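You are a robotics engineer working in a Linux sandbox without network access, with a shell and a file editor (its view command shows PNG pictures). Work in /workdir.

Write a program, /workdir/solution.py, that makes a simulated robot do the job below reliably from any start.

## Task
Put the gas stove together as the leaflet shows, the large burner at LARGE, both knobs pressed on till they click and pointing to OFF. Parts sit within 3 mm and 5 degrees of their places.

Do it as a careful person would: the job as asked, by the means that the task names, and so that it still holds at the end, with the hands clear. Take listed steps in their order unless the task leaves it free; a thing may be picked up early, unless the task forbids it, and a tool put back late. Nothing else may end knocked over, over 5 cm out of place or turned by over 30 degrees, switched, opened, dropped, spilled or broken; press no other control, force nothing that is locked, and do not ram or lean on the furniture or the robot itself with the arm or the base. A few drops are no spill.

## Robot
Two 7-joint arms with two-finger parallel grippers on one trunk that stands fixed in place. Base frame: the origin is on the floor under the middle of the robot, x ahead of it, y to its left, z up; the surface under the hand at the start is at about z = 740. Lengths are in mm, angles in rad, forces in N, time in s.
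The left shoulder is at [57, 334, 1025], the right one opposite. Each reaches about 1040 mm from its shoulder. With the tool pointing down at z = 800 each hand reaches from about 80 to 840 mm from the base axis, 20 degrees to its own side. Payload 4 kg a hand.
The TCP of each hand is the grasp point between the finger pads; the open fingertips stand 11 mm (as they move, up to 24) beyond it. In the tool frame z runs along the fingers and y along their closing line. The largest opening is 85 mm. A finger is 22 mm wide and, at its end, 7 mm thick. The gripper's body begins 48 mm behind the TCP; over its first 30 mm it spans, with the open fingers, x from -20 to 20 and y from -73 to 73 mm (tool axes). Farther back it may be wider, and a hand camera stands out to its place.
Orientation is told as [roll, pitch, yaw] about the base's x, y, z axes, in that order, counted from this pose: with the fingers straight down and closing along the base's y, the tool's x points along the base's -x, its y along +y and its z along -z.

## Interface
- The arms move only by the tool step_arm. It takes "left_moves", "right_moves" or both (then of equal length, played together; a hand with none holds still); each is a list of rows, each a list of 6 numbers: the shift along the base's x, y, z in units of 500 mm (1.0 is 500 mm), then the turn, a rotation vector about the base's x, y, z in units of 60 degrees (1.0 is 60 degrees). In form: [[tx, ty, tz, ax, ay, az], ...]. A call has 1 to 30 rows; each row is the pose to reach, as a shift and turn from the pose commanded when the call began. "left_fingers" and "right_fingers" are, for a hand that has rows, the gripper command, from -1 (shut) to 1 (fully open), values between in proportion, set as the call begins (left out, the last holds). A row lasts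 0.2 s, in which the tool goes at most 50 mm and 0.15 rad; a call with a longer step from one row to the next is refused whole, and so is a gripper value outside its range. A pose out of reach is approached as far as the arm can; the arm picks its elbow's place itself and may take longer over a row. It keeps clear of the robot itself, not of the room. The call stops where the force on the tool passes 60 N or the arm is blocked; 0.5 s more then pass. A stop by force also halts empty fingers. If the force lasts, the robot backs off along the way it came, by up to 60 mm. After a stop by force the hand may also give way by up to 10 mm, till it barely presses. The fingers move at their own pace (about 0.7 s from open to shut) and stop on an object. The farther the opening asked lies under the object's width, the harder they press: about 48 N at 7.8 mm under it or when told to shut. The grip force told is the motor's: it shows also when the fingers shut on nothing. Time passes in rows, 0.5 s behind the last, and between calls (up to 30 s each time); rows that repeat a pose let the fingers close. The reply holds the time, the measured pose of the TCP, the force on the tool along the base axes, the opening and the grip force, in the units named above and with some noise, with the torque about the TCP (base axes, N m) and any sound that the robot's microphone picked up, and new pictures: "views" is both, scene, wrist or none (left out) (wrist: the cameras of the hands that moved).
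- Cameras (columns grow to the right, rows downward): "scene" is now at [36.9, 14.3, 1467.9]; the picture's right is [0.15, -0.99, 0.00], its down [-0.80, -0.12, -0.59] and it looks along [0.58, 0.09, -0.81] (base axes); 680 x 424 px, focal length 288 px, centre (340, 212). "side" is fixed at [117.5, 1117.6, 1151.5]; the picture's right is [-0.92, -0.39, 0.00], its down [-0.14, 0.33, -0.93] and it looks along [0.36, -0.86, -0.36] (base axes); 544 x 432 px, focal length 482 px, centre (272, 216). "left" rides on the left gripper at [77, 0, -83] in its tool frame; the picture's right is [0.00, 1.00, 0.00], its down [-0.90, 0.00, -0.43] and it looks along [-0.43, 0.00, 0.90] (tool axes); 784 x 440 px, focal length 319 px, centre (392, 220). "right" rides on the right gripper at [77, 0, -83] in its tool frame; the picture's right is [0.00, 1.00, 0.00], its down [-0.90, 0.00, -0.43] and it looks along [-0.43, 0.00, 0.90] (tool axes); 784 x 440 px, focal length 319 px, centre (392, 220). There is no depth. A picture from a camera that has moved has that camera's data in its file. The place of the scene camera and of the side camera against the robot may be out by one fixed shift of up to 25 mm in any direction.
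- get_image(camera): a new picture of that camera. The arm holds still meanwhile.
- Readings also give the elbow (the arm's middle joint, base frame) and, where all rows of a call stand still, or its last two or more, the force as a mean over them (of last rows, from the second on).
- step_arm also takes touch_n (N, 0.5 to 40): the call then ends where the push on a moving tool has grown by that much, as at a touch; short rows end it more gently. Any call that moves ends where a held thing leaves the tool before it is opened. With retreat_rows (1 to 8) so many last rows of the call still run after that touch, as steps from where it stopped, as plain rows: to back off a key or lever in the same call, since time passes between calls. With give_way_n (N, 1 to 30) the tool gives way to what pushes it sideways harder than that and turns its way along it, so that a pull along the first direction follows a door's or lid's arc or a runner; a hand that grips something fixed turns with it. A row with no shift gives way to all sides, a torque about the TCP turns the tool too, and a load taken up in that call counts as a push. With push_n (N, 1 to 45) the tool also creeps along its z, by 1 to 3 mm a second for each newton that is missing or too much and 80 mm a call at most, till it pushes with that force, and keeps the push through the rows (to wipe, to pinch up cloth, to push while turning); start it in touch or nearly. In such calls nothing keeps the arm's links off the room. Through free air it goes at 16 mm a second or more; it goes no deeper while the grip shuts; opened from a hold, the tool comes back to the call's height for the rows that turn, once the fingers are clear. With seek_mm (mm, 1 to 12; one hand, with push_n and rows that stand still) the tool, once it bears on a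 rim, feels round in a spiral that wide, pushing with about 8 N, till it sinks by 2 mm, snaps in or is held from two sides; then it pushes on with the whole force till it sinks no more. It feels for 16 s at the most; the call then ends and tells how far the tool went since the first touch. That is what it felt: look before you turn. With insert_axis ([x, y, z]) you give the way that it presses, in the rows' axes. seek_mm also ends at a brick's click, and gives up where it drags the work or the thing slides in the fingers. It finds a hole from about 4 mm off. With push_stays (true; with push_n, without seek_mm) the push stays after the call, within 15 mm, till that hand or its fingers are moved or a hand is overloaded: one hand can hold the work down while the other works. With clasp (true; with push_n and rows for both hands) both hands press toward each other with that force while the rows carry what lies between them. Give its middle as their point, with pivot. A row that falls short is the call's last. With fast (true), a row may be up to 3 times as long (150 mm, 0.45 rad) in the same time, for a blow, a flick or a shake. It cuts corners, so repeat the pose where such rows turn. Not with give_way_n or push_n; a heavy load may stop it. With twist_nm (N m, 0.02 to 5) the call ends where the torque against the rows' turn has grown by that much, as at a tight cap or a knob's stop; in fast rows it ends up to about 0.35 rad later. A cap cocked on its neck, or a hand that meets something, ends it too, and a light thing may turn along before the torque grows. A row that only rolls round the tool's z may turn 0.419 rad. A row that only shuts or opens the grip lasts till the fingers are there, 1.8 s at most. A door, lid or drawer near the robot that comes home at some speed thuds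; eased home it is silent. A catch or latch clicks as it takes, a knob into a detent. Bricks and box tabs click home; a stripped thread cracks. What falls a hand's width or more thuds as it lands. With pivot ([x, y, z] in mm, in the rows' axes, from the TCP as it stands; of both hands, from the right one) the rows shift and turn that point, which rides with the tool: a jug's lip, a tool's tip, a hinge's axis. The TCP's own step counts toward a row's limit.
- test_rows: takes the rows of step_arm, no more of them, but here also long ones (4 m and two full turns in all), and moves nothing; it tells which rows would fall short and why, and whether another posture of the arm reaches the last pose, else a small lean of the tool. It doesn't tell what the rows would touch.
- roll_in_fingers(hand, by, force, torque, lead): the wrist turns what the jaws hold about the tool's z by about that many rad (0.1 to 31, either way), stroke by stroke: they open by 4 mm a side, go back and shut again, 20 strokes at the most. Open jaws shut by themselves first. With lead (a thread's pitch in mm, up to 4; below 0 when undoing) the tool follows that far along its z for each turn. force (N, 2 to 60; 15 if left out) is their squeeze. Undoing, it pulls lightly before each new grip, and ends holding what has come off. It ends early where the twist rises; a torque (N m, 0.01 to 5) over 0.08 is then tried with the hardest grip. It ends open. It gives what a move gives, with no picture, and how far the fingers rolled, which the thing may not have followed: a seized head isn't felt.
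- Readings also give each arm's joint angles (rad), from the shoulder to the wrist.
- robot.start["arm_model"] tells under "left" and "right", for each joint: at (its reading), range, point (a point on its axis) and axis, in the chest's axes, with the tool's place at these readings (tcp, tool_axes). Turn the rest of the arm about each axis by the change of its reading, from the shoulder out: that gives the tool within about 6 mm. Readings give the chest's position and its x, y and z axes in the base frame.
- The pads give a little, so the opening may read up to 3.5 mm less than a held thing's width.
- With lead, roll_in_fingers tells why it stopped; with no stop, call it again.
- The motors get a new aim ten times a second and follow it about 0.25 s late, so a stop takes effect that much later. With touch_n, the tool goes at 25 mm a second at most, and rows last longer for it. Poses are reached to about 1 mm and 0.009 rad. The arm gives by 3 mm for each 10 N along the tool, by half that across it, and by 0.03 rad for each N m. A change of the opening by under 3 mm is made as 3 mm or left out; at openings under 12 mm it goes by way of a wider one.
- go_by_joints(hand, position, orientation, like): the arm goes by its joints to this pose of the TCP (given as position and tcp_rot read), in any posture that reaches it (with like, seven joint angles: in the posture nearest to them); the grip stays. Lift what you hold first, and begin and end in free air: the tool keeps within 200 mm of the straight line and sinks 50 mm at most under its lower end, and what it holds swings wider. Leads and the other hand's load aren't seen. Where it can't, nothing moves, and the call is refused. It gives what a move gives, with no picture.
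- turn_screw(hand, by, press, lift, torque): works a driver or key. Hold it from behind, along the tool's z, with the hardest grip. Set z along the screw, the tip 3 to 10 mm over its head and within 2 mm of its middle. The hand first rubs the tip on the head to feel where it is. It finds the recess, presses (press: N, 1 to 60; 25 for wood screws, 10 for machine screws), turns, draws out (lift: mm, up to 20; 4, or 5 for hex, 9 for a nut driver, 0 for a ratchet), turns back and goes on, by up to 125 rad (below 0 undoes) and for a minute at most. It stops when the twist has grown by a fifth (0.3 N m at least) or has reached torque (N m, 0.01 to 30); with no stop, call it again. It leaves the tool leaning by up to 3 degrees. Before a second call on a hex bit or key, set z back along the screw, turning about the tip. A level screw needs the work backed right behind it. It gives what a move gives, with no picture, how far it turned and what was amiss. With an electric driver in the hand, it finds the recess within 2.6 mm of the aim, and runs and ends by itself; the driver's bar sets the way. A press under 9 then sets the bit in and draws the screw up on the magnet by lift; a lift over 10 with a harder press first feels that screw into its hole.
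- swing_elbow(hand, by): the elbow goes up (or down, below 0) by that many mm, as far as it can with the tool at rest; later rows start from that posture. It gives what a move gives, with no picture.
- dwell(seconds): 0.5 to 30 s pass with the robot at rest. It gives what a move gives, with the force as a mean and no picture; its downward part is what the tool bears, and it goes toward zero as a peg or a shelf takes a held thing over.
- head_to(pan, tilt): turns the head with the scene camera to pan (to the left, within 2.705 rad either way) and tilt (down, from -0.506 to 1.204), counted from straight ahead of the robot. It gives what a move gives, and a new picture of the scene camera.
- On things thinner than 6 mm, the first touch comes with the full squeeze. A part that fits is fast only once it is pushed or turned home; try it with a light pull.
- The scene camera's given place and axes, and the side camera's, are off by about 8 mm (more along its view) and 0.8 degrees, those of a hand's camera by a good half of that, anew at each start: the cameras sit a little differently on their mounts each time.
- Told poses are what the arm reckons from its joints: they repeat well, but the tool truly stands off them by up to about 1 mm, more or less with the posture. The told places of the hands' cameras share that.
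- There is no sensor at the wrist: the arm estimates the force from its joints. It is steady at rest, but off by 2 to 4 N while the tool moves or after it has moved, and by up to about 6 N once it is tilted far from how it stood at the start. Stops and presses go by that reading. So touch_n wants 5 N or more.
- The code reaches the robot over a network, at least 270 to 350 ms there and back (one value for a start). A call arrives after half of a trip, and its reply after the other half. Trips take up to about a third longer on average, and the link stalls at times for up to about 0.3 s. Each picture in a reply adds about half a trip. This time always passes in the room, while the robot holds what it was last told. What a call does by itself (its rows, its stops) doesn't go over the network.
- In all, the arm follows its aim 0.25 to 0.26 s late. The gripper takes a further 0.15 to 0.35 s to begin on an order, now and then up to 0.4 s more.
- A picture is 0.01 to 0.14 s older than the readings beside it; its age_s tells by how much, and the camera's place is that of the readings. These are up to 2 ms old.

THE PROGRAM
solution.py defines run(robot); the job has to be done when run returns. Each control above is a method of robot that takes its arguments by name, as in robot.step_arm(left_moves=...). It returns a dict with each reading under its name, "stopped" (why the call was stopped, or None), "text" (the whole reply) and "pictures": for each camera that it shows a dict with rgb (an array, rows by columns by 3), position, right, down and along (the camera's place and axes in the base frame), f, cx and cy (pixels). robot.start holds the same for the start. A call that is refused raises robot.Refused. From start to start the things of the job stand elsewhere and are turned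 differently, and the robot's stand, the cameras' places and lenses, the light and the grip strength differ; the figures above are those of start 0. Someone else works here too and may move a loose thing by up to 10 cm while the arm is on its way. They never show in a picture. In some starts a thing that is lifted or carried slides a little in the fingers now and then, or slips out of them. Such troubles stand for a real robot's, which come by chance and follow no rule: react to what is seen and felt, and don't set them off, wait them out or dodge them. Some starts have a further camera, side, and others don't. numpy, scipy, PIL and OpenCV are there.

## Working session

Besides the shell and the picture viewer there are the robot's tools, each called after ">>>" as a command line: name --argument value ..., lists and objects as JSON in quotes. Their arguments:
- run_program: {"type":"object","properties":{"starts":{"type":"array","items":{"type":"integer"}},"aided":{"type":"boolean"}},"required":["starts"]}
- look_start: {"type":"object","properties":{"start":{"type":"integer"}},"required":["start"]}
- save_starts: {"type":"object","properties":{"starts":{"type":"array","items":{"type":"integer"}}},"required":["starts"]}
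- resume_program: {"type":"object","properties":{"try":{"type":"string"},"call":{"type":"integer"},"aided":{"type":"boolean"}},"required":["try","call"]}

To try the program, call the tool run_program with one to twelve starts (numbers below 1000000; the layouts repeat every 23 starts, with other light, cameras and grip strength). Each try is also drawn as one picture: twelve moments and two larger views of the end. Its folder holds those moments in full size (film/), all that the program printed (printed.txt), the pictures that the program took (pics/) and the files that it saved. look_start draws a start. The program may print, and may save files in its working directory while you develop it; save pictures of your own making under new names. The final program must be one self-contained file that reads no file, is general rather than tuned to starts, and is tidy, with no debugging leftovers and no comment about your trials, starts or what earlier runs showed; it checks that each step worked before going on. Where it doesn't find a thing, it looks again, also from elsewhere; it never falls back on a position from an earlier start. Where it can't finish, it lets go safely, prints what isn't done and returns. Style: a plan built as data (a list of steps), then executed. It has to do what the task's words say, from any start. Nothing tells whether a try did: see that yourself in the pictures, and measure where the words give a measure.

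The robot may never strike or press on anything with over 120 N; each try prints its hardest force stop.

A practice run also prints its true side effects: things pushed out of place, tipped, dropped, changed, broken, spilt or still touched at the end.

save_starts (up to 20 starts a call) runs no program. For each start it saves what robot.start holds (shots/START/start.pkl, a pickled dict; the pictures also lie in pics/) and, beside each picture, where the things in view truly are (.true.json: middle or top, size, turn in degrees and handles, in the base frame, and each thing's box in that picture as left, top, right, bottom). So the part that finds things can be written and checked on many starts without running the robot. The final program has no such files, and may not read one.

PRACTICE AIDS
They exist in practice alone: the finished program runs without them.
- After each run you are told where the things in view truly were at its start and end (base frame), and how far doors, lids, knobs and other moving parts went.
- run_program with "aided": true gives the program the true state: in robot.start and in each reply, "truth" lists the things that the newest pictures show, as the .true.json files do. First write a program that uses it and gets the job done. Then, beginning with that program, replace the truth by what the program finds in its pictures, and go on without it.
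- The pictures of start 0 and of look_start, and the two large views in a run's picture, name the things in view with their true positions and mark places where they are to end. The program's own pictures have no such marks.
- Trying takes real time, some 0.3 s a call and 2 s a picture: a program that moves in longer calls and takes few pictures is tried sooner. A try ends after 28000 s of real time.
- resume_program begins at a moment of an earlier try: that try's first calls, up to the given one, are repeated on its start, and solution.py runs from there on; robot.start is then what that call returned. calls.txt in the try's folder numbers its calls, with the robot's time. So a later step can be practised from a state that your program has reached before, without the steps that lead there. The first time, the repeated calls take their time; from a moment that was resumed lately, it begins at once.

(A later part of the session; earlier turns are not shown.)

```bash
cd /workdir && cat src/20_vision.py
```

```text
# ---------------------------------------------------------------------------------------------
# Pictures
# ---------------------------------------------------------------------------------------------

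def sample(image, uv, method=cv2.INTER_LINEAR):
    """The picture's values at the places uv (any shape, last axis column and row); 0 outside."""
    flat = np.clip(uv.reshape(-1, 2), -9, 9999).astype(np.float32)
    count = len(flat)
    flat = np.vstack([flat, np.zeros((1024 - count % 1024, 2), np.float32)]).reshape(-1, 1024, 2)
    values = cv2.remap(image, flat, None, method)
    return values.reshape(-1, *image.shape[2:])[:count].reshape(*uv.shape[:-1], *image.shape[2:])


def disc(radius):
    return cv2.getStructuringElement(cv2.MORPH_ELLIPSE, (2 * radius + 1, 2 * radius + 1))


def table_colour(rgb):
    """The colour of the green table top in this picture, or None if little of it shows."""
    small = cv2.resize(rgb, None, fx=0.25, fy=0.25, interpolation=cv2.INTER_AREA).reshape(-1, 3) + 1.0
    green = np.log(small[:, 1] ** 2 / (small[:, 0] * small[:, 2])) / 2
    chosen = small[(green > 0.12) & (small[:, 1] > small[:, 0] * 1.04) & (small[:, 1] > 50)]
    return np.median(chosen, axis=0) if len(chosen) > 0.04 * len(small) else None


class View:
    """A picture with the true pose of its camera; `free` marks what the robot does not hide."""

    def __init__(self, picture, mount=None, table=None):
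        self.rgb = np.asarray(picture['rgb'])
        self.f, self.centre = picture['f'], vec(picture['cx'], picture['cy']) - 0.5
        axes = np.stack([picture['right'], picture['down'], picture['along']], 1).astype(float)
        self.told = Pose(picture['position'], turn(rotvec_of(axes)))
        self.camera = self.told if mount is None else self.told @ mount
        self.free = np.zeros(self.rgb.shape[:2], np.uint8)
        self.free[2:-2, 2:-2] = 1
        seen = table_colour(self.rgb)
        self.table = seen if seen is not None else table
        self.tone = cv2.GaussianBlur(np.sqrt(self.rgb.astype(np.float32) + 4), (0, 0), 0.6)
        self._colours = None

    def project(self, points):
        local = self.camera.into(points)
        return self.centre + self.f * local[..., :2] / np.maximum(local[..., 2:], 1.0)

    def shows(self, points):
        return sample(self.free, self.project(points), cv2.INTER_NEAREST) > 0

    def outline(self, corners, margin):
        """Mask of the convex body with these corners."""
        mask = np.zeros_like(self.free)
        pairs = corners[:, None, None] + np.linspace(0, 1, 9)[:, None] * (corners[None] - corners[:, None])[:, :, None]
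        points = pairs.reshape(-1, 3)
        points = points[self.camera.into(points)[:, 2] > 8]
        if len(points) > 2:
            cv2.fillConvexPoly(mask, cv2.convexHull(np.round(self.project(points)).astype(np.int32)), 1)
        return cv2.dilate(mask, disc(margin)) if margin else mask

    def hide(self, pose, blocks, margin):
        for block in blocks:
            self.free &= 1 - self.outline(pose.out(block.corners()), margin)

    def table_top(self):
        """Mask of the table top with what stands on it."""
        green = cv2.morphologyEx((self.colour('green') * self.free).astype(np.uint8), cv2.MORPH_OPEN, disc(3))
        _, labels, stats, _ = cv2.connectedComponentsWithStats(green)
        pixels = cv2.findNonZero(green * (stats[labels, 4] > max(400, 0.04 * stats[1:, 4].max(initial=0))))
        mask = np.zeros_like(green)
        return mask if pixels is None else cv2.fillConvexPoly(mask, cv2.convexHull(pixels), 1)

    def colour(self, name):
        """How far each pixel belongs to a colour class (0 to 1), judged against the table's green."""
        if self._colours is None:
            table = vec(115, 140, 115) if self.table is None else self.table
            relative = np.log((cv2.GaussianBlur(self.rgb.astype(np.float32), (0, 0), 0.7) + 6) / (table + 6))
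            relative = relative.astype(np.float32)
            red, blue = relative[..., 0] - relative[..., 1], relative[..., 2] - relative[..., 1]
            light = relative.mean(-1)
            dip = light - cv2.morphologyEx(light, cv2.MORPH_CLOSE, disc(11))
            is_red = (red > 0.45) & (blue > -0.2)
            brass = (red - blue > 0.38) & (red > 0.12) & ~is_red
            plain = ~is_red & ~brass
            neutral = plain & (red + blue > 0.2)
            black = plain & ((light < -1.0) | ((dip < -0.4) & (light < -0.45)))
            self._colours = {'red': is_red, 'brass': brass, 'green': plain & ~neutral & ~black,
                             'dark': np.maximum(black, neutral * np.clip(-light / 0.4, 0, 1)),
                             'grey': neutral * np.clip((light + 1.1) / 0.6, 0, 1)}
        return self._colours[name].astype(np.float32)


def square(centre, half, step, R=None):
    """A level grid of points round centre."""
    side = np.arange(-np.ceil(half / step), np.ceil(half / step) + 1) * step
    grid = np.stack([*np.meshgrid(side, side, indexing='ij'), np.zeros((len(side),) * 2)], -1)
    return Pose(centre, R).out(grid)


# ---------------------------------------------------------------------------------------------
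# Fitting a shape to the edges in a picture
# ---------------------------------------------------------------------------------------------

EDGE_STRONG = 0.22      # change of tone per pixel


def hidden_by(thing, points, eye):
    """Which points the thing hides from the eye."""
    local = thing.pose.into(points)
    rays = thing.pose.into(eye) - local
    rays /= np.linalg.norm(rays, axis=1, keepdims=True)
    middle = UP * thing.shape.height / 2
    reach = np.hypot(thing.shape.radius, thing.shape.height / 2)
    nearest = ((middle - local) * rays).sum(1, keepdims=True)
    along = np.maximum(nearest + np.arange(-reach, reach, 1.0), 0.8)
    return thing.shape.holds(local[:, None] + along[..., None] * rays[:, None], 0.45).any(1)


def visible_edges(view, thing, others=(), most=10000):
    """The thing's edge points that the view shows (in the thing's frame), and their normals in the picture."""
    edges = thing.shape.edges[::max(1, len(thing.shape.edges) // (2 * most))]
    points = thing.pose.out(edges[:, :3])
    keep = view.shows(points)
    for blocker in (thing, *others):
        if keep.any():
            keep[keep] = ~hidden_by(blocker, points[keep], view.camera.p)
    edges, points = edges[keep], points[keep]
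    tangents = view.project(points + 0.5 * edges[:, 3:] @ thing.pose.R.T) - view.project(points)
    tangents /= np.linalg.norm(tangents, axis=1, keepdims=True) + 1e-9
    return edges[:, :3], np.stack([-tangents[:, 1], tangents[:, 0]], 1)


def edge_strength(view, uv, normals):
    step = sample(view.tone, uv + 0.6 * normals) - sample(view.tone, uv - 0.6 * normals)
    return np.sqrt((step ** 2).mean(-1)) / 1.2


def best_shift(view, thing, shifts, others=()):
    """The shift of the thing that lays its edges best on the picture's, and how well (0 to 1)."""
    points, normals = visible_edges(view, thing, others)
    if len(points) < 12:
        return np.zeros(3), 0.0
    every = max(1, len(points) // 160)
    uv = view.project(thing.pose.out(points[::every])[None] + shifts[:, None])
    scores = np.tanh(edge_strength(view, uv, normals[::every]) / (2 * EDGE_STRONG)).mean(1)
    return shifts[scores.argmax()], float(scores.max())


def nearest_edges(view, uv, normals, reach):
    """For each point, how far along its normal the picture has an edge, and that edge's strength."""
    offsets = np.arange(-reach - 0.5, reach + 0.6, 0.5)
    tangents = np.stack([normals[:, 1], -normals[:, 0]], 1)
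    places = uv[:, None] + offsets[:, None] * normals[:, None]
    strength = np.mean([edge_strength(view, places + side * tangents[:, None], normals[:, None])
                        for side in (-1, 0, 1)], axis=0)
    left, middle, right = strength[:, :-2], strength[:, 1:-1], strength[:, 2:]
    peaks = np.where((middle >= left) & (middle > right), middle, 0)
    index = (np.sqrt(peaks) * np.exp(-0.5 * (offsets[1:-1] / reach) ** 2)).argmax(1)
    rows = np.arange(len(uv))
    a, b, c = left[rows, index], middle[rows, index], right[rows, index]
    fine = np.clip(0.5 * (a - c) / np.minimum(a - 2 * b + c, -1e-6), -0.5, 0.5)
    return offsets[1:-1][index] + 0.5 * fine, peaks[rows, index]


def fit_edges(views, thing, spread, others=(), frame=None, reaches=(3.0, 2.0, 1.5, 1.5)):
    """Refines the thing's pose on the edges in the views.

    spread holds how far it may shift and turn, along and about the axes of frame. The score of the
    result is the share of its visible edges that the pictures bear out.
    """
    frame = np.eye(3) if frame is None else frame
    spread, pivot = np.asarray(spread, float), thing.pose.out(UP * thing.shape.height / 2)

    def moved(x):
        R = turn(frame @ (x[3:] * spread[3:]))
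        return Pose(pivot + frame @ (x[:3] * spread[:3]) + R @ (thing.pose.p - pivot), R @ thing.pose.R)

    x, score = np.zeros(6), 0.0
    for reach in reaches:
        pose, slopes, errors, strengths = moved(x), [], [], []
        nudged = [moved(x + 0.01 * axis) for axis in np.eye(6)]
        for view in views:
            points, normals = visible_edges(view, Thing(thing.shape, pose), others)
            if len(points):
                uv = view.project(pose.out(points))
                error, strength = nearest_edges(view, uv, normals, reach)
                slopes.append(np.stack([((view.project(n.out(points)) - uv) * normals).sum(1) / 0.01
                                        for n in nudged], 1))
                errors.append(error)
                strengths.append(strength)
        if sum(map(len, errors)) < 12:
            return Thing(thing.shape, thing.pose, 0.0)
        slopes, errors, strengths = np.vstack(slopes), np.concatenate(errors), np.concatenate(strengths)
        trust = np.clip(strengths / EDGE_STRONG - 0.35, 0, 1.5)
        step = np.zeros(6)
        for _ in range(6):
            weights = trust / (1 + ((errors - slopes @ step) / (0.35 * reach)) ** 2)
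            step = np.linalg.solve(slopes.T @ (weights[:, None] * slopes) + np.eye(6),
                                   slopes.T @ (weights * errors) - x)
        x = x + step
        score = float(np.mean((np.abs(errors - slopes @ step) < 0.9) & (strengths > 0.6 * EDGE_STRONG)))
    return Thing(thing.shape, moved(x), score)


def knob_direction(view, pose):
    """The knob's pose turned about its axis so that x points to the white mark; None if none shows."""
    angles = np.arange(0, 2 * np.pi, 0.04)
    radii = np.arange(5.0, 16.1, 1.0)
    spokes = np.stack([np.outer(np.cos(angles), radii), np.outer(np.sin(angles), radii),
                       np.full((len(angles), len(radii)), KNOB.height)], -1)
    points = pose.out(spokes)
    light = sample(view.tone, view.project(points)).min(-1) * view.shows(points)
    spoke = light.mean(1)
    contrast = spoke - np.maximum(np.roll(spoke, 11), np.roll(spoke, -11))
    if contrast.max() < 1.2:
        return None
    near = np.maximum(contrast - 0.5 * contrast.max(), 0) * (np.abs(wrap(angles - angles[contrast.argmax()])) < 0.5)
    angle = np.arctan2(near @ np.sin(angles), near @ np.cos(angles))
    return pose.spun(angle)


# ---------------------------------------------------------------------------------------------
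# Finding parts by colour and outline
# ---------------------------------------------------------------------------------------------

CELL = 2.0


@dataclass
class Floor:
    """A level surface that parts may lie on, as one view shows it."""
    view: View
    z: float
    colour: str
    free: np.ndarray


def match_outline(floor, thing, search):
    """Slides the thing's outline over the picture; gives the place where its colour fits best."""
    view = floor.view
    eye, points = view.camera.p, thing.pose.out(thing.shape.cloud(1.0))
    shadow = eye + (points - eye) * ((eye[2] - floor.z) / (eye[2] - points[:, 2]))[:, None]
    centre = vec(*(shadow[:, :2].min(0) + shadow[:, :2].max(0)) / 2, floor.z)
    half = int(np.abs(shadow - centre)[:, :2].max() / CELL) + 5
    size = 2 * half + 1
    fine = np.zeros((3 * size, 3 * size), np.uint8)
    cells = np.round((shadow - centre)[:, :2] * 3 / CELL).astype(int) + 3 * half + 1
    fine[cells[:, 0], cells[:, 1]] = 1
    fine = cv2.morphologyEx(fine, cv2.MORPH_CLOSE, np.ones((3, 3), np.uint8))
    body, halo = (cv2.resize(mask.astype(np.float32), (size, size), interpolation=cv2.INTER_AREA)
                  for mask in (fine, cv2.dilate(fine, disc(10)) - cv2.dilate(fine, disc(3))))
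    steps = int(search / CELL)
    uv = view.project(square(centre, (half + steps) * CELL - 0.01, CELL))
    seen = sample(floor.free, uv, cv2.INTER_NEAREST).astype(np.float32)
    own = sample(view.colour(thing.shape.colour), uv) * seen
    foreign = (1 - sample(view.colour(floor.colour), uv)) * seen

    def share(image, kernel, least):
        return (cv2.matchTemplate(image, kernel, cv2.TM_CCORR)
                / np.maximum(cv2.matchTemplate(seen, kernel, cv2.TM_CCORR), least * kernel.sum()))

    scores = share(own, body, 0.75) - 0.5 * share(own, halo, 0.3) - 0.5 * share(foreign, halo, 0.3)
    cell = np.unravel_index(scores.argmax(), scores.shape)
    shift = vec(cell[0] - steps, cell[1] - steps, 0) * CELL
    shift *= 1 - (points[:, 2].mean() - floor.z) / (eye[2] - floor.z)
    return Thing(thing.shape, thing.pose.shifted(shift), float(scores.max()))


def match_turned(floor, thing, search):
    """Like match_outline, but also tries turns of a part that is not round."""
    best = match_outline(floor, thing, search)
    if best.score < 0.25:
        return best
    step = 0.1 if thing.shape is SUPPORT else 0.5
    rounds = [np.arange(0, min(thing.shape.period, np.pi), step), (-step / 2, 0, step / 2)]
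    for turns in rounds if thing.shape.period else [(0,)]:
        best = max((match_outline(floor, Thing(thing.shape, Pose(best.pose.p, turn(UP * angle) @ best.pose.R)), 10)
                    for angle in turns), key=lambda t: t.score)
    return best


def find_parts(floor, shapes, centre, half):
    """All things of these shapes that stand on the floor within a square round centre."""
    view, found = floor.view, []
    eye = view.camera.p
    grid = square(vec(centre[0], centre[1], floor.z), half, CELL)
    uv = view.project(grid)
    steep = np.linalg.norm(grid[..., :2] - eye[:2], axis=-1) < 2.2 * (eye[2] - floor.z)
    for colour in sorted({shape.colour for shape in shapes}):
        blobs = ((sample(view.colour(colour) * floor.free, uv) > 0.5) & steep).astype(np.uint8)
        _, _, stats, middles = cv2.connectedComponentsWithStats(cv2.morphologyEx(blobs, cv2.MORPH_CLOSE, disc(1)))
        for (_, _, width, depth, area), (column, row) in zip(stats[1:], middles[1:]):
            extent = max(width, depth) * CELL
            for shape in shapes:
                if shape.colour == colour and 1.3 * shape.radius < extent < 420 and area * CELL ** 2 > 300:
                    place = grid[int(row), int(column)]
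                    place = place + vec(*(eye - place)[:2], 0) * shape.height / 2 / (eye[2] - floor.z)
                    found.append(match_turned(floor, Thing(shape, Pose(place)), max(extent / 2, 14)))
    return distinct([thing for thing in found if thing.score > 0.55])


def same_place(a, b):
    if (a.shape is SUPPORT) != (b.shape is SUPPORT):
        return False
    return norm((a.middle - b.middle)[:2]) < max(a.shape.radius, b.shape.radius) + 5


def distinct(things):
    """Of things that claim the same place, the best."""
    kept = []
    for thing in sorted(things, key=lambda t: -t.score):
        if not any(same_place(thing, other) for other in kept):
            kept.append(thing)
    return kept


ON_A_SURFACE = (3, 3, 0.05, 0.001, 0.001, 0.1)


def refine(view, thing, spread=ON_A_SURFACE, others=(), search=5.0):
    """The exact pose of a thing that stands within search of where it is thought to be."""
    shift, _ = best_shift(view, thing, square(np.zeros(3), search, 0.7).reshape(-1, 3), others)
    thing = Thing(thing.shape, thing.pose.shifted(shift))
    if thing.shape is KNOB and thing.pose.tilt < 0.5:
        pointed = knob_direction(view, thing.pose)
        if pointed is None:
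            return Thing(KNOB, thing.pose, 0.0)
        shift, _ = best_shift(view, Thing(KNOB, pointed), square(np.zeros(3), 3, 0.5).reshape(-1, 3), others)
        thing = Thing(KNOB, knob_direction(view, pointed.shifted(shift)) or pointed)
    return fit_edges([view], thing, spread, others)
```

```bash
cd /workdir && cat src/25_posture.py src/30_stove.py
```

```text
# ---------------------------------------------------------------------------------------------
# Finding a part that has fallen, in whatever posture
# ---------------------------------------------------------------------------------------------

EDGE_BINS = 8


def thin_edges(view):
    """Mask of the picture's edges, and the direction across them at each pixel."""
    tone = cv2.GaussianBlur(view.tone, (0, 0), 0.8)
    slopes = np.stack([cv2.Sobel(tone, cv2.CV_32F, *order) / 8 for order in ((1, 0), (0, 1))])
    channel = (slopes ** 2).sum(0).argmax(-1)[None, ..., None]
    dx, dy = np.take_along_axis(slopes, channel, -1)[..., 0]
    edges = cv2.Canny((dx * 1000).astype(np.int16), (dy * 1000).astype(np.int16), 70, 130, L2gradient=True)
    return edges > 0, np.arctan2(dy, dx)


class Sighting:
    """What a view shows beyond the things that are known, with an eye to one shape."""

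    def __init__(self, view, shape, known, open_ground):
        self.view = view
        explained, covered = np.zeros_like(view.free), np.zeros_like(view.free)
        for thing in known:
            if view.shows(thing.cloud()).any():
                points, _ = visible_edges(view, thing)
                for u, v in np.round(view.project(thing.pose.out(points))).astype(int):
                    cv2.circle(explained, (int(u), int(v)), 3, 1, -1)
                if thing.shape.colour == shape.colour != 'grey':
                    for u, v in np.round(view.project(thing.cloud(2.0))).astype(int):
                        cv2.circle(covered, (int(u), int(v)), 4, 1, -1)
        edges, self.across = thin_edges(view)
        self.edges = edges & (explained == 0) & (view.free > 0)
        self.colour = view.colour(shape.colour) * (1 - 0.6 * covered)
        own = cv2.dilate(view.colour(shape.colour) * (1 - covered), disc(2))
        self.strange = (self.edges * open_ground * own).astype(np.float32)

    def edge_maps(self, blur):
        """For each direction, how near each pixel is to an edge that runs that way (0 to 1)."""
        maps = []
        for index in range(EDGE_BINS):
            alike = self.edges & (np.abs(wrap(self.across - index * np.pi / EDGE_BINS, np.pi)) < np.pi / EDGE_BINS)
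            distance = cv2.distanceTransform((~alike).astype(np.uint8), cv2.DIST_L2, 3)
            maps.append(np.exp(-0.5 * (np.minimum(distance, 50) / blur) ** 2))
        return np.where(self.view.free > 0, maps, 0.3).astype(np.float32)


def strange_places(sightings, shape, ground, count):
    """Where over the ground (a grid of points) the views show the most of something unknown."""
    votes, weights = np.zeros(ground.shape[:2]), np.full(ground.shape[:2], 0.3)
    middles, cell = ground + UP * min(shape.height, shape.radius) / 2, norm(ground[1, 0] - ground[0, 0])
    reach = np.hypot(shape.radius, shape.height / 2)
    for sighting in sightings:
        view = sighting.view
        scale = view.f / np.maximum(view.camera.into(middles)[..., 2], 50)
        density = sample(cv2.GaussianBlur(sighting.strange, (0, 0), 2.5), view.project(middles)) * scale
        shown = view.shows(middles) & (np.linalg.norm(middles - view.camera.p, axis=-1) < 620)
        kernel = disc(int(reach / cell) + 1).astype(np.float32)
        votes += np.sqrt(np.maximum(cv2.filter2D((density * shown).astype(np.float32), -1, kernel), 0)) * shown
        weights += shown
    votes = cv2.GaussianBlur((votes / weights).astype(np.float32), (0, 0), 0.3 * reach / cell)
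    places = []
    while len(places) < count and votes.max() ** 2 * cell ** 2 > 1.5 * shape.radius:
        places.append(ground[np.unravel_index(votes.argmax(), votes.shape)])
        votes[np.linalg.norm((ground - places[-1])[..., :2], axis=-1) < 1.7 * reach] = 0
    return places


def postures(shape):
    """Turns that cover all the ways in which the part can lie."""
    index = np.arange(170) + 0.5
    heights = 1 - 2 * index / len(index)
    axes = [UP, -UP] + [np.sqrt(1 - z * z) * heading(2.39996 * i) + z * UP for i, z in zip(index, heights)]
    spins = np.arange(5) / 5 * min(shape.period, np.pi) if shape.period else [0.0]
    return [turn_between(UP, axis) @ turn(UP * spin) for axis in axes for spin in spins]


def coarse_match(sightings, maps, thing, shifts):
    """The thing at the shift where its edges and its colour are met best."""
    scores, cloud = np.zeros(len(shifts)), thing.cloud()
    cloud = cloud[::max(1, len(cloud) // 20)]
    for sighting, edge_maps in zip(sightings, maps):
        view = sighting.view
        moves = view.project(thing.middle + shifts)[:, None] - view.project(thing.middle)
        points, normals = visible_edges(view, thing, most=45)
        if len(points) > 8:
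            bins = np.round(np.arctan2(normals[:, 1], normals[:, 0]) / np.pi * EDGE_BINS).astype(int) % EDGE_BINS
            uv = np.clip(view.project(thing.pose.out(points)) + moves + 0.5, 0, vec(*view.free.shape[::-1]) - 1)
            scores += edge_maps[bins, uv[..., 1].astype(int), uv[..., 0].astype(int)].mean(1)
        scores += 0.4 * sample(sighting.colour, view.project(cloud) + moves).mean(1)
    return Thing(thing.shape, thing.pose.shifted(shifts[scores.argmax()]), float(scores.max()))


def slot_contrast(views, thing, height):
    """How much the wall's tone varies from place to place at that height."""
    total, angles = 0.0, np.arange(0, 2 * np.pi, 0.5 / thing.shape.radius)
    outward = np.stack([np.cos(angles), np.sin(angles), 0 * angles], 1)
    points = thing.pose.out(outward * thing.shape.radius + UP * height)
    for view in views:
        rays = view.camera.p - points
        facing = ((outward @ thing.pose.R.T) * rays).sum(1) > 0.3 * np.linalg.norm(rays, axis=1)
        tone = sample(view.tone, view.project(points))[:, :2].mean(1)
        dip = np.minimum(np.roll(tone, 5), np.roll(tone, -5)) - tone
        total += float((np.clip(dip, 0, 2) ** 2)[facing & view.shows(points)].sum())
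    return total


def upended(thing):
    return thing.turned(turn(thing.pose.R[:, 0] * np.pi))


def plausibility(sightings, thing, floor_z, known):
    """The fitted thing's score, lessened where its colour is missing or it can't rest there."""
    cloud = thing.cloud(2.0)
    colour = [sample(s.view.colour(thing.shape.colour), s.view.project(cloud[s.view.shows(cloud)])) for s in sightings]
    height = cloud[:, 2].min() - floor_z - 0.5
    sunk = sum(other.shape.holds(other.pose.into(cloud), 1.5).mean() for other in known)
    propped = any(other.shape.holds(other.pose.into(cloud - 3 * UP), -1.0).any() for other in known)
    amiss = max(-height, 0 if propped else height)
    missing = max(0.0, 0.8 - np.concatenate([[0.0], *colour]).mean())
    return thing.score - 0.7 * missing - min(0.3, 0.04 * max(0.0, amiss - 1.5)) - min(0.3, 3 * sunk)


def find_posture(sightings, shape, place, known):
    """The part as it lies on the floor at about that place, or on the known things there."""
    views = [sighting.view for sighting in sightings]
    step = max(3.0, shape.radius / 14)
    maps = [s.edge_maps(0.75 * step * s.view.f / norm(s.view.camera.p - place)) for s in sightings]
    known = [thing for thing in known if norm((thing.pose.p - place)[:2]) < thing.shape.radius + shape.radius + 40]
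    pile = max([thing.cloud()[:, 2].max() - place[2] for thing in known], default=0.0)
    level = square(np.zeros(3), 7 * step, step).reshape(-1, 3)
    shifts = np.vstack([level + UP * z for z in np.arange(0, min(pile, 56) + 0.1, 4.0)])
    rough = []
    for R in postures(shape):
        thing = Thing(shape, Pose(np.zeros(3), R))
        thing = thing.shifted(place - vec(*thing.middle[:2], thing.cloud(2.0)[:, 2].min() - 0.5))
        rough.append(coarse_match(sightings, maps, thing, shifts))
    rough.sort(key=lambda thing: -thing.score)
    spread = (6, 6, 6, 0.25, 0.25, 0.25 if shape.period else 0.001)
    fits = [fit_edges(views, thing, spread, frame=thing.pose.R, reaches=(7.0, 5.0, 3.0, 2.0)) for thing in rough[:16]]
    fits.sort(key=lambda thing: -plausibility(sightings, thing, place[2], known))
    fits = fits[:4] + [upended(thing) for thing in fits[:2]]
    if shape is KNOB:
        fits += [Thing(shape, thing.pose.spun(np.pi)) for thing in fits[:4]]
    fits = [fit_edges(views, thing, spread, known, thing.pose.R, reaches=(3.0, 2.0, 1.5)) for thing in fits]
    best = max((Thing(shape, thing.pose, plausibility(sightings, thing, place[2], known)) for thing in fits),
               key=lambda thing: thing.score)
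    if shape.slots and slot_contrast(views, best, shape.height - shape.slots) > 1.5 * slot_contrast(views, best, shape.slots):
        best = upended(best)
    return upended(best) if shape is KNOB_RING and best.pose.tilt > np.pi / 2 else best


# ---------------------------------------------------------------------------------------------
# The stove, its labels and the leaflet
# ---------------------------------------------------------------------------------------------

def locate_stove(view):
    """The stove's rough pose from its pair of large red flames and the marks round them, or None."""
    z = TABLE_Z + STOVE_HEIGHT
    grid = square(vec(*view.camera.p[:2], z), 520, 1.5)
    red = (sample(view.colour('red') * view.free, view.project(grid)) > 0.5).astype(np.uint8)
    _, _, stats, middles = cv2.connectedComponentsWithStats(red)
    flames = [grid[int(round(row)), int(round(column))] for stat, (column, row) in zip(stats[1:], middles[1:])
              if 35 < stat[4] * 1.5 ** 2 < 220]
    left_flame, best, most = STOVE_MARKS[2][0], None, 3
    for a in flames:
        for b in flames:
            if abs(norm(a - b) - 120) < 8:
                R = turn(UP * (np.arctan2(*(a - b)[1::-1]) - np.pi / 2))
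                stove = Pose(a - R @ left_flame, R)
                count = len(find_marks(view, stove, 8.0))
                if count > most and abs(stove.yaw) < np.pi / 2:
                    best, most = stove, count
    return best


def find_mark(view, place, colour, radius, slack):
    """The pixel at which the view shows the middle of a mark that lies near place, or None."""
    step = 0.3
    grid = square(place, 1.8 * radius + slack, step)
    uv = view.project(grid)
    seen = sample(view.free, uv, cv2.INTER_NEAREST) > 0
    if seen.mean() < 0.5:
        return None
    patch = sample(view.rgb, uv).astype(np.float32)
    value = cv2.GaussianBlur(-patch[..., 1] if colour == 'dark' else patch[..., 0] - patch[..., 1], (0, 0), 1.2)
    ground = np.median(value[seen])
    peak = value[seen & (np.linalg.norm(grid - place, axis=-1) < slack + 0.5 * radius)].max(initial=ground)
    if peak - ground < 12:
        return None
    count, labels, stats, _ = cv2.connectedComponentsWithStats(((value > (ground + peak) / 2) | ~seen).astype(np.uint8))
    middles = []
    for index in range(1, count):
        column, row, width, height, area = stats[index]
        whole = min(column, row) > 0 and max(column + width, row + height) < len(grid) and seen[labels == index].all()
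        disc_like = area > 0.66 * width * height and max(width, height) < 1.45 * min(width, height)
        if whole and 0.55 < area * step ** 2 / (np.pi * radius ** 2) < 1.7 and (disc_like or colour == 'red'):
            middles.append(grid[labels == index].mean(0))
    middles = [middle for middle in middles if norm(middle - place) < slack]
    return view.project(min(middles, key=lambda middle: norm(middle - place))) if middles else None


def find_marks(view, stove, slack, least_radius=0.0):
    """Pairs of a mark's place on the stove and its pixel."""
    pairs = [(place, find_mark(view, stove.out(place), colour, radius, slack))
             for place, colour, radius in STOVE_MARKS if radius >= least_radius]
    return [(place, pixel) for place, pixel in pairs if pixel is not None]


def calibrate(views, stove, mount=None, top=None):
    """Fits the stove's pose, and the camera's true seat on its mount unless that is given.

    top is the height of the stove top, if it has been felt.
    Returns both, with the mean error in pixels (infinite if too few marks were found).
    """
    mount_spread = vec(6, 6, 6, 0.012, 0.012, 0.012) * (1.0 if mount is None else 1e-3)
    mount = Pose(np.zeros(3)) if mount is None else mount
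    top, top_spread = (TABLE_Z + STOVE_HEIGHT, 1.0) if top is None else (top, 0.03)

    def unpack(x):
        return mount @ Pose(x[:3], turn(x[3:6])), flat_pose(x[6:9], x[9])

    x, error = np.r_[np.zeros(6), stove.p, stove.yaw], np.inf
    for slack, least_radius in ((20.0, 5.0), (5.0, 0.0), (2.5, 0.0)):
        seat, stove = unpack(x)
        marks = []
        for view in views:
            view.camera = view.told @ seat
            marks.append(find_marks(view, stove, slack, least_radius))
        if sum(map(len, marks)) < 2 * len(views):
            return seat, stove, np.inf

        def misfit(x):
            seat, stove = unpack(x)
            errors = [0.25 * x[:6] / mount_spread, [0.25 * (x[8] - top) / top_spread]]
            for view, pairs in zip(views, marks):
                view.camera = view.told @ seat
                errors += [view.project(stove.out(place)) - pixel for place, pixel in pairs]
            return np.concatenate(errors)

        result = least_squares(misfit, x, loss='soft_l1', f_scale=0.4, x_scale=np.r_[mount_spread, 5, 5, 5, 0.02])
        x, error = result.x, float(np.abs(result.fun[7:]).mean())
    return *unpack(x), error


def word_picture(ink):
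    """The inked part of a picture, brought to one size and contrast."""
    rows, columns = np.nonzero(ink > 0.5 * np.percentile(ink, 98))
    word = ink[rows.min():rows.max() + 1, columns.min():columns.max() + 1].astype(np.float32)
    word = cv2.GaussianBlur(cv2.resize(word, (100, 20), interpolation=cv2.INTER_AREA), (0, 0), 1.8)
    return (word - word.mean()) / (word.std() + 1e-6)


def label_vote(views, stove):
    """Above 0 if the stove's left label reads LARGE and its right one SMALL, below 0 the other way round."""
    words = {}
    for word in ('LARGE', 'SMALL'):
        canvas = np.zeros((60, 220), np.uint8)
        cv2.putText(canvas, word, (8, 48), cv2.FONT_HERSHEY_SIMPLEX, 1.8, 255, 6)
        words[word] = word_picture(canvas)
    down, right = np.meshgrid(np.arange(-16, 16, 0.4), np.arange(-45, 45, 0.4), indexing='ij')
    vote = 0.0
    for view in views:
        for side, place in LABEL_AT.items():
            points = stove.out(place - np.stack([down, right, 0 * down], -1))
            if view.shows(points).all():
                grey = sample(view.tone, view.project(points)).mean(-1)
                seen = word_picture(cv2.morphologyEx(grey, cv2.MORPH_BLACKHAT, disc(8)) + 1e-3)
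                vote += side * float((seen * (words['LARGE'] - words['SMALL'])).mean())
    return vote


def locate_leaflet(floor, stove):
    """The pose of the leaflet behind the stove, from its outline on the green table; or None."""
    view, slope = floor.view, LEAFLET_TOP / norm(LEAFLET_TOP)
    green = (view.colour('green') - 0.5) * floor.free
    best, score = Pose(vec(*stove.out(vec(200, 0, 0))[:2], floor.z)), 0.0
    for margin, reach, step, angles in ((12, 130, 8, np.arange(-0.35, 0.36, 0.035)),
                                        (3, 12, 2, np.arange(-0.04, 0.041, 0.01))):
        inside, outside = [], []
        for y in np.linspace(-195, 195, 24):
            inside.append(vec(0, y, 0) + slope * margin)
            outside.append(vec(-margin, y, 0))
        for side in (-1, 1):
            for length in np.linspace(10, 120, 12):
                inside.append(vec(0, side * (LEAFLET_HALF_WIDTH - margin), 0) + slope * length)
                outside.append(vec(0, side * (LEAFLET_HALF_WIDTH + margin), 0) + slope * length)
        places, options = square(best.p, reach, step).reshape(-1, 1, 3), []
        for yaw in best.yaw + angles:
            there, beside = (sample(green, view.project(places + flat_pose(np.zeros(3), yaw).out(points))).mean(1)
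                             for points in (inside, outside))
            index = (beside - there).argmax()
            options.append((float((beside - there)[index]), yaw, places[index, 0]))
        score, yaw, place = max(options, key=lambda option: option[0])
        best = flat_pose(place, yaw)
    return best if score > 0.35 else None


def leaflet_corners(leaflet):
    """The wedge that the leaflet fills with its stand."""
    return leaflet.out([corner + vec(0, side * LEAFLET_HALF_WIDTH, 0) for side in (-1, 1)
                        for corner in (np.zeros(3), LEAFLET_TOP, vec(LEAFLET_TOP[0] + 20, 0, 0))])


def table_depth(floor):
    """The largest x at which the view shows the table top."""
    grid = square(vec(*floor.view.camera.p[:2], floor.z) + vec(250, 0, 0), 400, 5.0)
    green = (sample(floor.view.colour('green') * floor.free, floor.view.project(grid)) > 0.9).astype(np.uint8)
    green = cv2.morphologyEx(green, cv2.MORPH_OPEN, np.ones((9, 21), np.uint8))
    return float(grid[..., 0][green > 0].max(initial=0.0))
```

```bash
cd /workdir && cat src/40_hand.py src/50_plan.py
```

```text
# ---------------------------------------------------------------------------------------------
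# Moving a hand
# ---------------------------------------------------------------------------------------------

FOREARM_TO_TCP = 309.5
WRIST_REACH = (290.0, 724.0)
UPPER_ARM, FOREARM = 421.0, 314.0
REST_JOINTS = [-1.05, 0.29, -0.8, 1.71, 0.22, 1.24, 2.16]
FREE, CARRY, GUARDED = 44.0, 28.0, 5.0      # mm for each row


class Trouble(Exception):
    """A step did not go as planned; it may be tried again."""


class Slipped(Trouble):
    """The part has left the fingers."""


class Hand:
    def __init__(self, robot, name):
        self.robot, self.name = robot, name
        self.side = 1 if name == 'left' else -1
        self.shoulder = vec(*robot.start['arm_model'][name]['point'][1]) + robot.start['chest position']
        self.rest = Pose(vec(400, 490 * self.side, 1020), tool_axes(0, 0, 1.2 * self.side))
        self.mount = None       # the camera's true pose in its told frame
        self.stove = None       # the stove's pose as this arm reckons it
        self.table = None       # the table's colour in this camera
        self.held = None        # the thing in the fingers, with its pose in tool axes
        self.grasp = None       # how it was taken
        self.arrived = True     # whether the last call went to its end
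        self.clicked = False    # whether a click was heard since this was cleared
        self.read(robot.start)
        self.aim = self.tool

    def read(self, reply):
        self.tool = Pose(reply[f'{self.name}_position'], tool_axes(*reply[f'{self.name}_tcp_rot']))
        self.opening = float(np.clip(reply[f'{self.name}_grip_width'], 0, 85))
        self.joints = vec(*reply[f'{self.name}_joint angles'])
        self.force = vec(*reply[f'{self.name}_ft_force'])
        self.squeeze = reply[f'{self.name}_grasp_force']

    def wrist(self, pose):
        """Where the wrist is for this tool pose, seen from the shoulder."""
        return pose.p - FOREARM_TO_TCP * pose.R[:, 2] - self.shoulder

    def angles(self, pose):
        """Roll, pitch and yaw of the pose; the yaw is counted the way round that the last joint can go."""
        roll, pitch, yaw = Rotation.from_matrix(pose.R @ FINGERS_DOWN).as_euler('xyz')
        middle = np.arctan2(*self.wrist(pose)[1::-1]) + 2.2 * self.side
        return vec(roll, pitch, middle + wrap(yaw - middle))

    def strain(self, pose, slack=0.0):
        """How awkward the pose is for the arm: 0 when easy, infinite when out of reach."""
        wrist = self.wrist(pose)
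        reach, bearing = norm(wrist), np.arctan2(wrist[1], wrist[0])
        twist = self.side * (self.angles(pose)[2] - bearing)
        if not (WRIST_REACH[0] - 15 * slack < reach < WRIST_REACH[1] + 4 * slack
                and -0.1 - 0.2 * slack < twist < 4.7 + 0.3 * slack and abs(bearing) < 1.75):
            return np.inf
        rise = np.arcsin(wrist[2] / reach) - np.arccos((FOREARM ** 2 + reach ** 2 - UPPER_ARM ** 2) / (2 * FOREARM * reach))
        bend = np.arccos(np.clip((np.cos(rise) * heading(bearing) + np.sin(rise) * UP) @ pose.R[:, 2], -1, 1))
        if bend > 1.95 + 0.05 * slack:
            return np.inf
        return (max(0.0, reach - 700) / 30 + max(0.0, 370 - reach) / 60 + max(0.0, bend - 1.7) * 4
                + max(0.0, 0.45 - bend) * 3 + max(0.0, 0.4 - twist) + max(0.0, twist - 3.6))

    def between(self, start, goal, step, turn_step=0.13):
        """Poses on the straight way from start to goal, goal included."""
        first, last = self.angles(start), self.angles(goal)
        count = max(1, int(np.ceil(max(norm(goal.p - start.p) / step, np.abs(last - first) @ (1, 1, 1) / turn_step))))
        return [Pose(start.p + share * (goal.p - start.p), tool_axes(*(first + share * (last - first))))
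                for share in np.arange(1, count + 1) / count]

    def way(self, goals, step, turn_step=0.13):
        starts = [self.aim, *goals[:-1]]
        return [pose for start, goal in zip(starts, goals) for pose in self.between(start, goal, step, turn_step)]

    def rows(self, poses):
        return [[float(v) for v in (*(pose.p - self.aim.p) / 500, *rotvec_of(pose.R @ self.aim.R.T) / (np.pi / 3))]
                for pose in poses]

    def can_reach(self, goals):
        """Asks the robot whether the arm can go through these poses from where it is."""
        poses = self.way(goals, 400.0, 1.2)
        reply = self.robot.test_rows(**{f'{self.name}_moves': self.rows(poses[:30])})
        return 'fall short' not in reply['text']

    def play(self, poses, opening=None, **options):
        """One call of the arm through the poses."""
        if opening is not None:
            options[f'{self.name}_fingers'] = float(np.clip(opening / 42.5 - 1, -1, 1))
        reply = self.robot.step_arm(**{f'{self.name}_moves': self.rows(poses)}, **options)
        self.read(reply)
        self.aim = poses[-1]
        self.clicked |= any(sound in str(reply.get('heard', '')) for sound in ('snap', 'click'))
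        self.arrived = not reply['stopped'] and 'out of reach' not in reply['text']
        if not self.arrived or 'push_n' in options:
            self.aim = self.tool
        if self.held and ('left the tool' in reply['text'] or self.opening < max(1.5, self.grasp.width - 6)):
            raise Slipped(f'the {self.held.shape.name} slipped out of the fingers')
        return reply

    def move(self, *goals, step=FREE, opening=None):
        """Goes through free air along straight lines; raises Trouble if it does not get there."""
        poses = self.way(goals, step, 0.13 * min(1.0, 0.3 + step / FREE))
        poses.append(poses[-1])
        while poses:
            count = 20 if len(poses) > 21 else len(poses)
            reply = self.play(poses[:count], opening)
            poses, opening = poses[count:], None
            if reply['stopped'] or (not self.arrived and norm(self.tool.p - goals[-1].p) > 3 and not poses):
                raise Trouble(f'the {self.name} hand fell short: {reply["stopped"] or "out of reach"}')
            if poses and not self.arrived:
                poses = self.way([poses[0]], step)[:-1] + poses

    def feel(self, goal, force, step=GUARDED):
        """Goes to the goal, but stops at a touch of that force; tells whether it touched."""
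        poses = self.way([goal], step)
        for first in range(0, len(poses), 30):
            reply = self.play(poses[first:first + 30], touch_n=force)
            if not self.arrived:
                return bool(reply['stopped'])
        return False

    def grip(self, opening):
        self.play([self.aim] * 5, opening)

    def go_to_rest(self):
        """From free air to the resting pose, in the arm's usual posture."""
        roll, pitch, yaw = self.angles(self.rest)
        try:
            self.read(self.robot.go_by_joints(hand=self.name, position=[float(v) for v in self.rest.p],
                                              orientation=[float(roll), float(pitch), float(yaw)], like=REST_JOINTS))
            self.aim = self.tool
        except self.robot.Refused:
            self.move(self.rest)

    def look(self):
        """A picture of the hand's camera. Later moves count from where the tool truly stood for it."""
        reply = self.play([self.aim], views='wrist')
        self.aim = self.tool
        view = View(reply['pictures'][self.name], self.mount, self.table)
        view.hide(self.tool, finger_blocks(self.opening), 14 if self.mount is None else 3)
        view.tool, self.table = self.tool, view.table
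        return view


def looking_at(point, distance, pitch, yaw):
    """The tool pose that has the point in the middle of the hand's picture."""
    R = tool_axes(0, pitch, yaw)
    return Pose(point - R @ (CAMERA_AT + distance * CAMERA_ALONG), R)


# ---------------------------------------------------------------------------------------------
# The plan
# ---------------------------------------------------------------------------------------------

@dataclass(frozen=True)
class Step:
    shape: Shape
    label: str          # the burner that the part belongs to
    places: tuple       # where on the stove: at the burner post or at the spindle
    seat: float         # height of the seated part's underside over the stove top
    over: float         # height of the highest thing that it has to pass on its way down
    guides: tuple       # what it has to fit round or into
    press: bool = False

    def __str__(self):
        return f'the {self.shape.name} at {self.label}'


STAGES = [
    lambda size: Step(TRAY, size, 'post', 0, 16, (POST,)),
    lambda size: Step(CUP[size], size, 'post', 3, 16, (POST,)),
    lambda size: Step(BURNER, size, 'post', 22, 38, (CUP[size],)),
    lambda size: Step(FLAME_RING[size], size, 'post', 22, 56, (CUP[size],)),
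    lambda size: Step(LID[size], size, 'post', 31, 56, (FLAME_RING[size], BURNER)),
    lambda size: Step(SUPPORT, size, 'post', 0, 56, (TRAY,)),
    lambda size: Step(KNOB_RING, size, 'spindle', 0, 20, (SPINDLE,)),
    lambda size: Step(KNOB, size, 'spindle', 8, 20, (SPINDLE,), press=True),
]
PLAN = [stage(size) for stage in STAGES for size in ('LARGE', 'SMALL')]


# ---------------------------------------------------------------------------------------------
# Grasps
# ---------------------------------------------------------------------------------------------

@dataclass
class Grasp:
    tool: Pose          # in the part's frame
    width: float
    opening: float      # on the way in
    cost: float


TIP_HEIGHT = {**{cup: 8.0 for cup in CUP.values()}, **{ring: 4.5 for ring in FLAME_RING.values()},
              **{lid: 5.5 for lid in LID.values()}, BURNER: 15.0, KNOB_RING: 2.0, KNOB: 4.0}
TRAY_WALL_LEAN = 0.495
PITCHES = np.arange(-5, 7) * 0.135
YAWS = np.arange(24) * np.pi / 12


def pinch(tips, axes, width, opening, cost):
    return Grasp(Pose(tips - axes[:, 2] * fingertip(width), axes), width, opening, cost)


def grasps_of(shape):
    """The ways to hold an upright part so that it can be set into its seat."""
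    if shape is TRAY:
        return [pinch(vec(0, 69.8 * side, 6.6), tool_axes(-TRAY_WALL_LEAN * side, 0, 0), 3.5, 9.0, 0)
                for side in (1, -1)]
    if shape is SUPPORT:
        return [pinch(54 * heading(np.pi / 4) + UP * 48, tool_axes(0, pitch, np.pi / 4 + yaw), 5.0, 28.0,
                      cost + 12 * pitch ** 2)
                for yaw, cost in ((np.pi, 0), (0, 1.5)) for pitch in (0, -0.27, 0.27)]
    width = 38.0 if shape is KNOB else 2 * shape.radius
    return [pinch(UP * max(TIP_HEIGHT[shape], 1.6 + 8.5 * abs(np.sin(pitch))), tool_axes(0, pitch, yaw),
                  width, min(85.0, width + 20), 14 * pitch ** 2)
            for pitch in PITCHES for yaw in (YAWS[np.abs(np.cos(YAWS)) > 0.4] if shape is KNOB else [0])]


def look_alikes(shape, pose):
    """The poses that put the part just where this one does."""
    turns = np.arange(0, 2 * np.pi - 1e-6, shape.period) if shape.period else YAWS
    return [Pose(pose.p, pose.R @ turn(UP * angle)) for angle in turns]


def backed_off(tool, distance):
    return tool.shifted(-distance * tool.R[:, 2])


# ---------------------------------------------------------------------------------------------
# Keeping clear of things
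# ---------------------------------------------------------------------------------------------

def patch(corner, first, second, spacing):
    """Points over the parallelogram with that corner and these two sides."""
    a, b = (np.linspace(0, 1, int(norm(side) / spacing) + 2) for side in (first, second))
    return (corner + a[:, None, None] * first + b[:, None] * second).reshape(-1, 3)


def walls_of(block, spacing):
    low, (x, y, z) = vec(*block.low), np.diag(vec(*block.high) - vec(*block.low))
    return np.vstack([patch(corner, side, z, spacing) for corner, side in ((low, x), (low + y, x), (low, y), (low + x, y))])


def leaflet_cloud(leaflet):
    """Points on the leaning sheet and on the plate that it stands on."""
    foot, top, back, far_foot = leaflet_corners(leaflet)[:4]
    rims = [patch(end + 3 * UP, side - foot, 0 * UP, 5) for end in (foot, far_foot) for side in (top, back)]
    return np.vstack([patch(foot, top - foot, far_foot - foot, 12), *rims])


class Obstacles:
    def __init__(self, points, stove, wall):
        self.points, self.stove, self.wall = points, stove, wall

    def clearance(self, tool, opening, held=None, enough=25.0):
        """The least distance of the gripper, and of what it holds, from the things round it."""
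        near = self.points[np.abs(self.points - (tool.p - 100 * tool.R[:, 2])).max(1) < 280]
        local = tool.into(near)
        local = local[(np.abs(local[:, :2]).max(1) < 100 + enough) & (local[:, 2] < 25 + enough)]
        least = min(block.distance(local).min(initial=enough) for block in finger_blocks(opening) + BODY_BLOCKS)
        corners = tool.out(BODY_CORNERS)
        least = min(least, STOVE_BODY.distance(self.stove.into(corners)).min(), corners[:, 2].min() - TABLE_Z,
                    self.wall - corners[:, 0].max())
        if held is not None:
            local = (tool @ held.pose).into(near)
            beyond = np.stack([np.hypot(local[:, 0], local[:, 1]) - held.shape.radius,
                               np.maximum(-local[:, 2], local[:, 2] - held.shape.height)], 1)
            least = min(least, np.linalg.norm(np.maximum(beyond, 0), axis=1).min(initial=enough))
        return float(least)

    def cost(self, hand, poses, opening, least=2.5):
        """How bad these poses are for the hand; infinite if it can't take one of them."""
        total = max(hand.strain(pose) for pose in poses)
        gap = np.inf
        for pose in poses:
            if total == np.inf or gap < least:
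                return np.inf
            gap = min(gap, self.clearance(pose, opening))
        return np.inf if gap < least else total + (max(0.0, 18 - gap) / 6) ** 2

    def ways(self, start, goal):
        """Ways that might lead from start to goal, the simplest first."""
        front = self.stove.p[0] - 30
        for leave, enter in ((0, 0), (70, 0), (0, 70), (140, 0), (70, 70), (0, 140)):
            out, into = backed_off(start, leave), backed_off(goal, enter)
            yield [out, into, goal]
            for rise in (0, 35, 80, 140):
                height = max(out.p[2], into.p[2]) + rise
                first, last = out.at_height(height), into.at_height(height)
                drawn_in = [pose.shifted(vec(front - pose.p[0], 0, 0)) for pose in (first, last)]
                for middle in ([], drawn_in[:1], drawn_in[1:], drawn_in):
                    for way in ([first, *middle, last], [*middle, last], [first, *middle]):
                        yield [out, *way, into, goal]

    def route(self, hand, start, goal, opening, held=None):
        """Poses to go through from start to goal, by the lowest way that is clear and within reach."""
        at_start, at_goal = (self.clearance(pose, opening, held) for pose in (start, goal))
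        if at_goal < 1.0:
            raise Trouble(f'no room for the {hand.name} hand')
        margin = min(10.0, at_start - 1.5, at_goal - 1.5)
        best, widest = None, -np.inf
        for goals in self.ways(start, goal):
            poses = [pose for a, b in zip([start, *goals], goals) for pose in hand.between(a, b, 14.0, 0.15)]
            if all(hand.strain(pose, slack=1.0) < np.inf for pose in poses[2:-1:2]):
                gap = np.inf
                for pose in poses:
                    gap = min(gap, self.clearance(pose, opening, held))
                    if gap <= widest:
                        break
                if gap > widest:
                    best, widest = goals, gap
                if gap >= margin:
                    break
        if best is None or widest < min(margin, 3.0):
            raise Trouble(f'no clear way for the {hand.name} hand')
        return [pose for before, pose in zip([start, *best], best)
                if norm(pose.p - before.p) > 0.5 or norm(pose.R - before.R) > 1e-3] or [goal]


BODY_CORNERS = np.vstack([block.corners() for block in BODY_BLOCKS])
```

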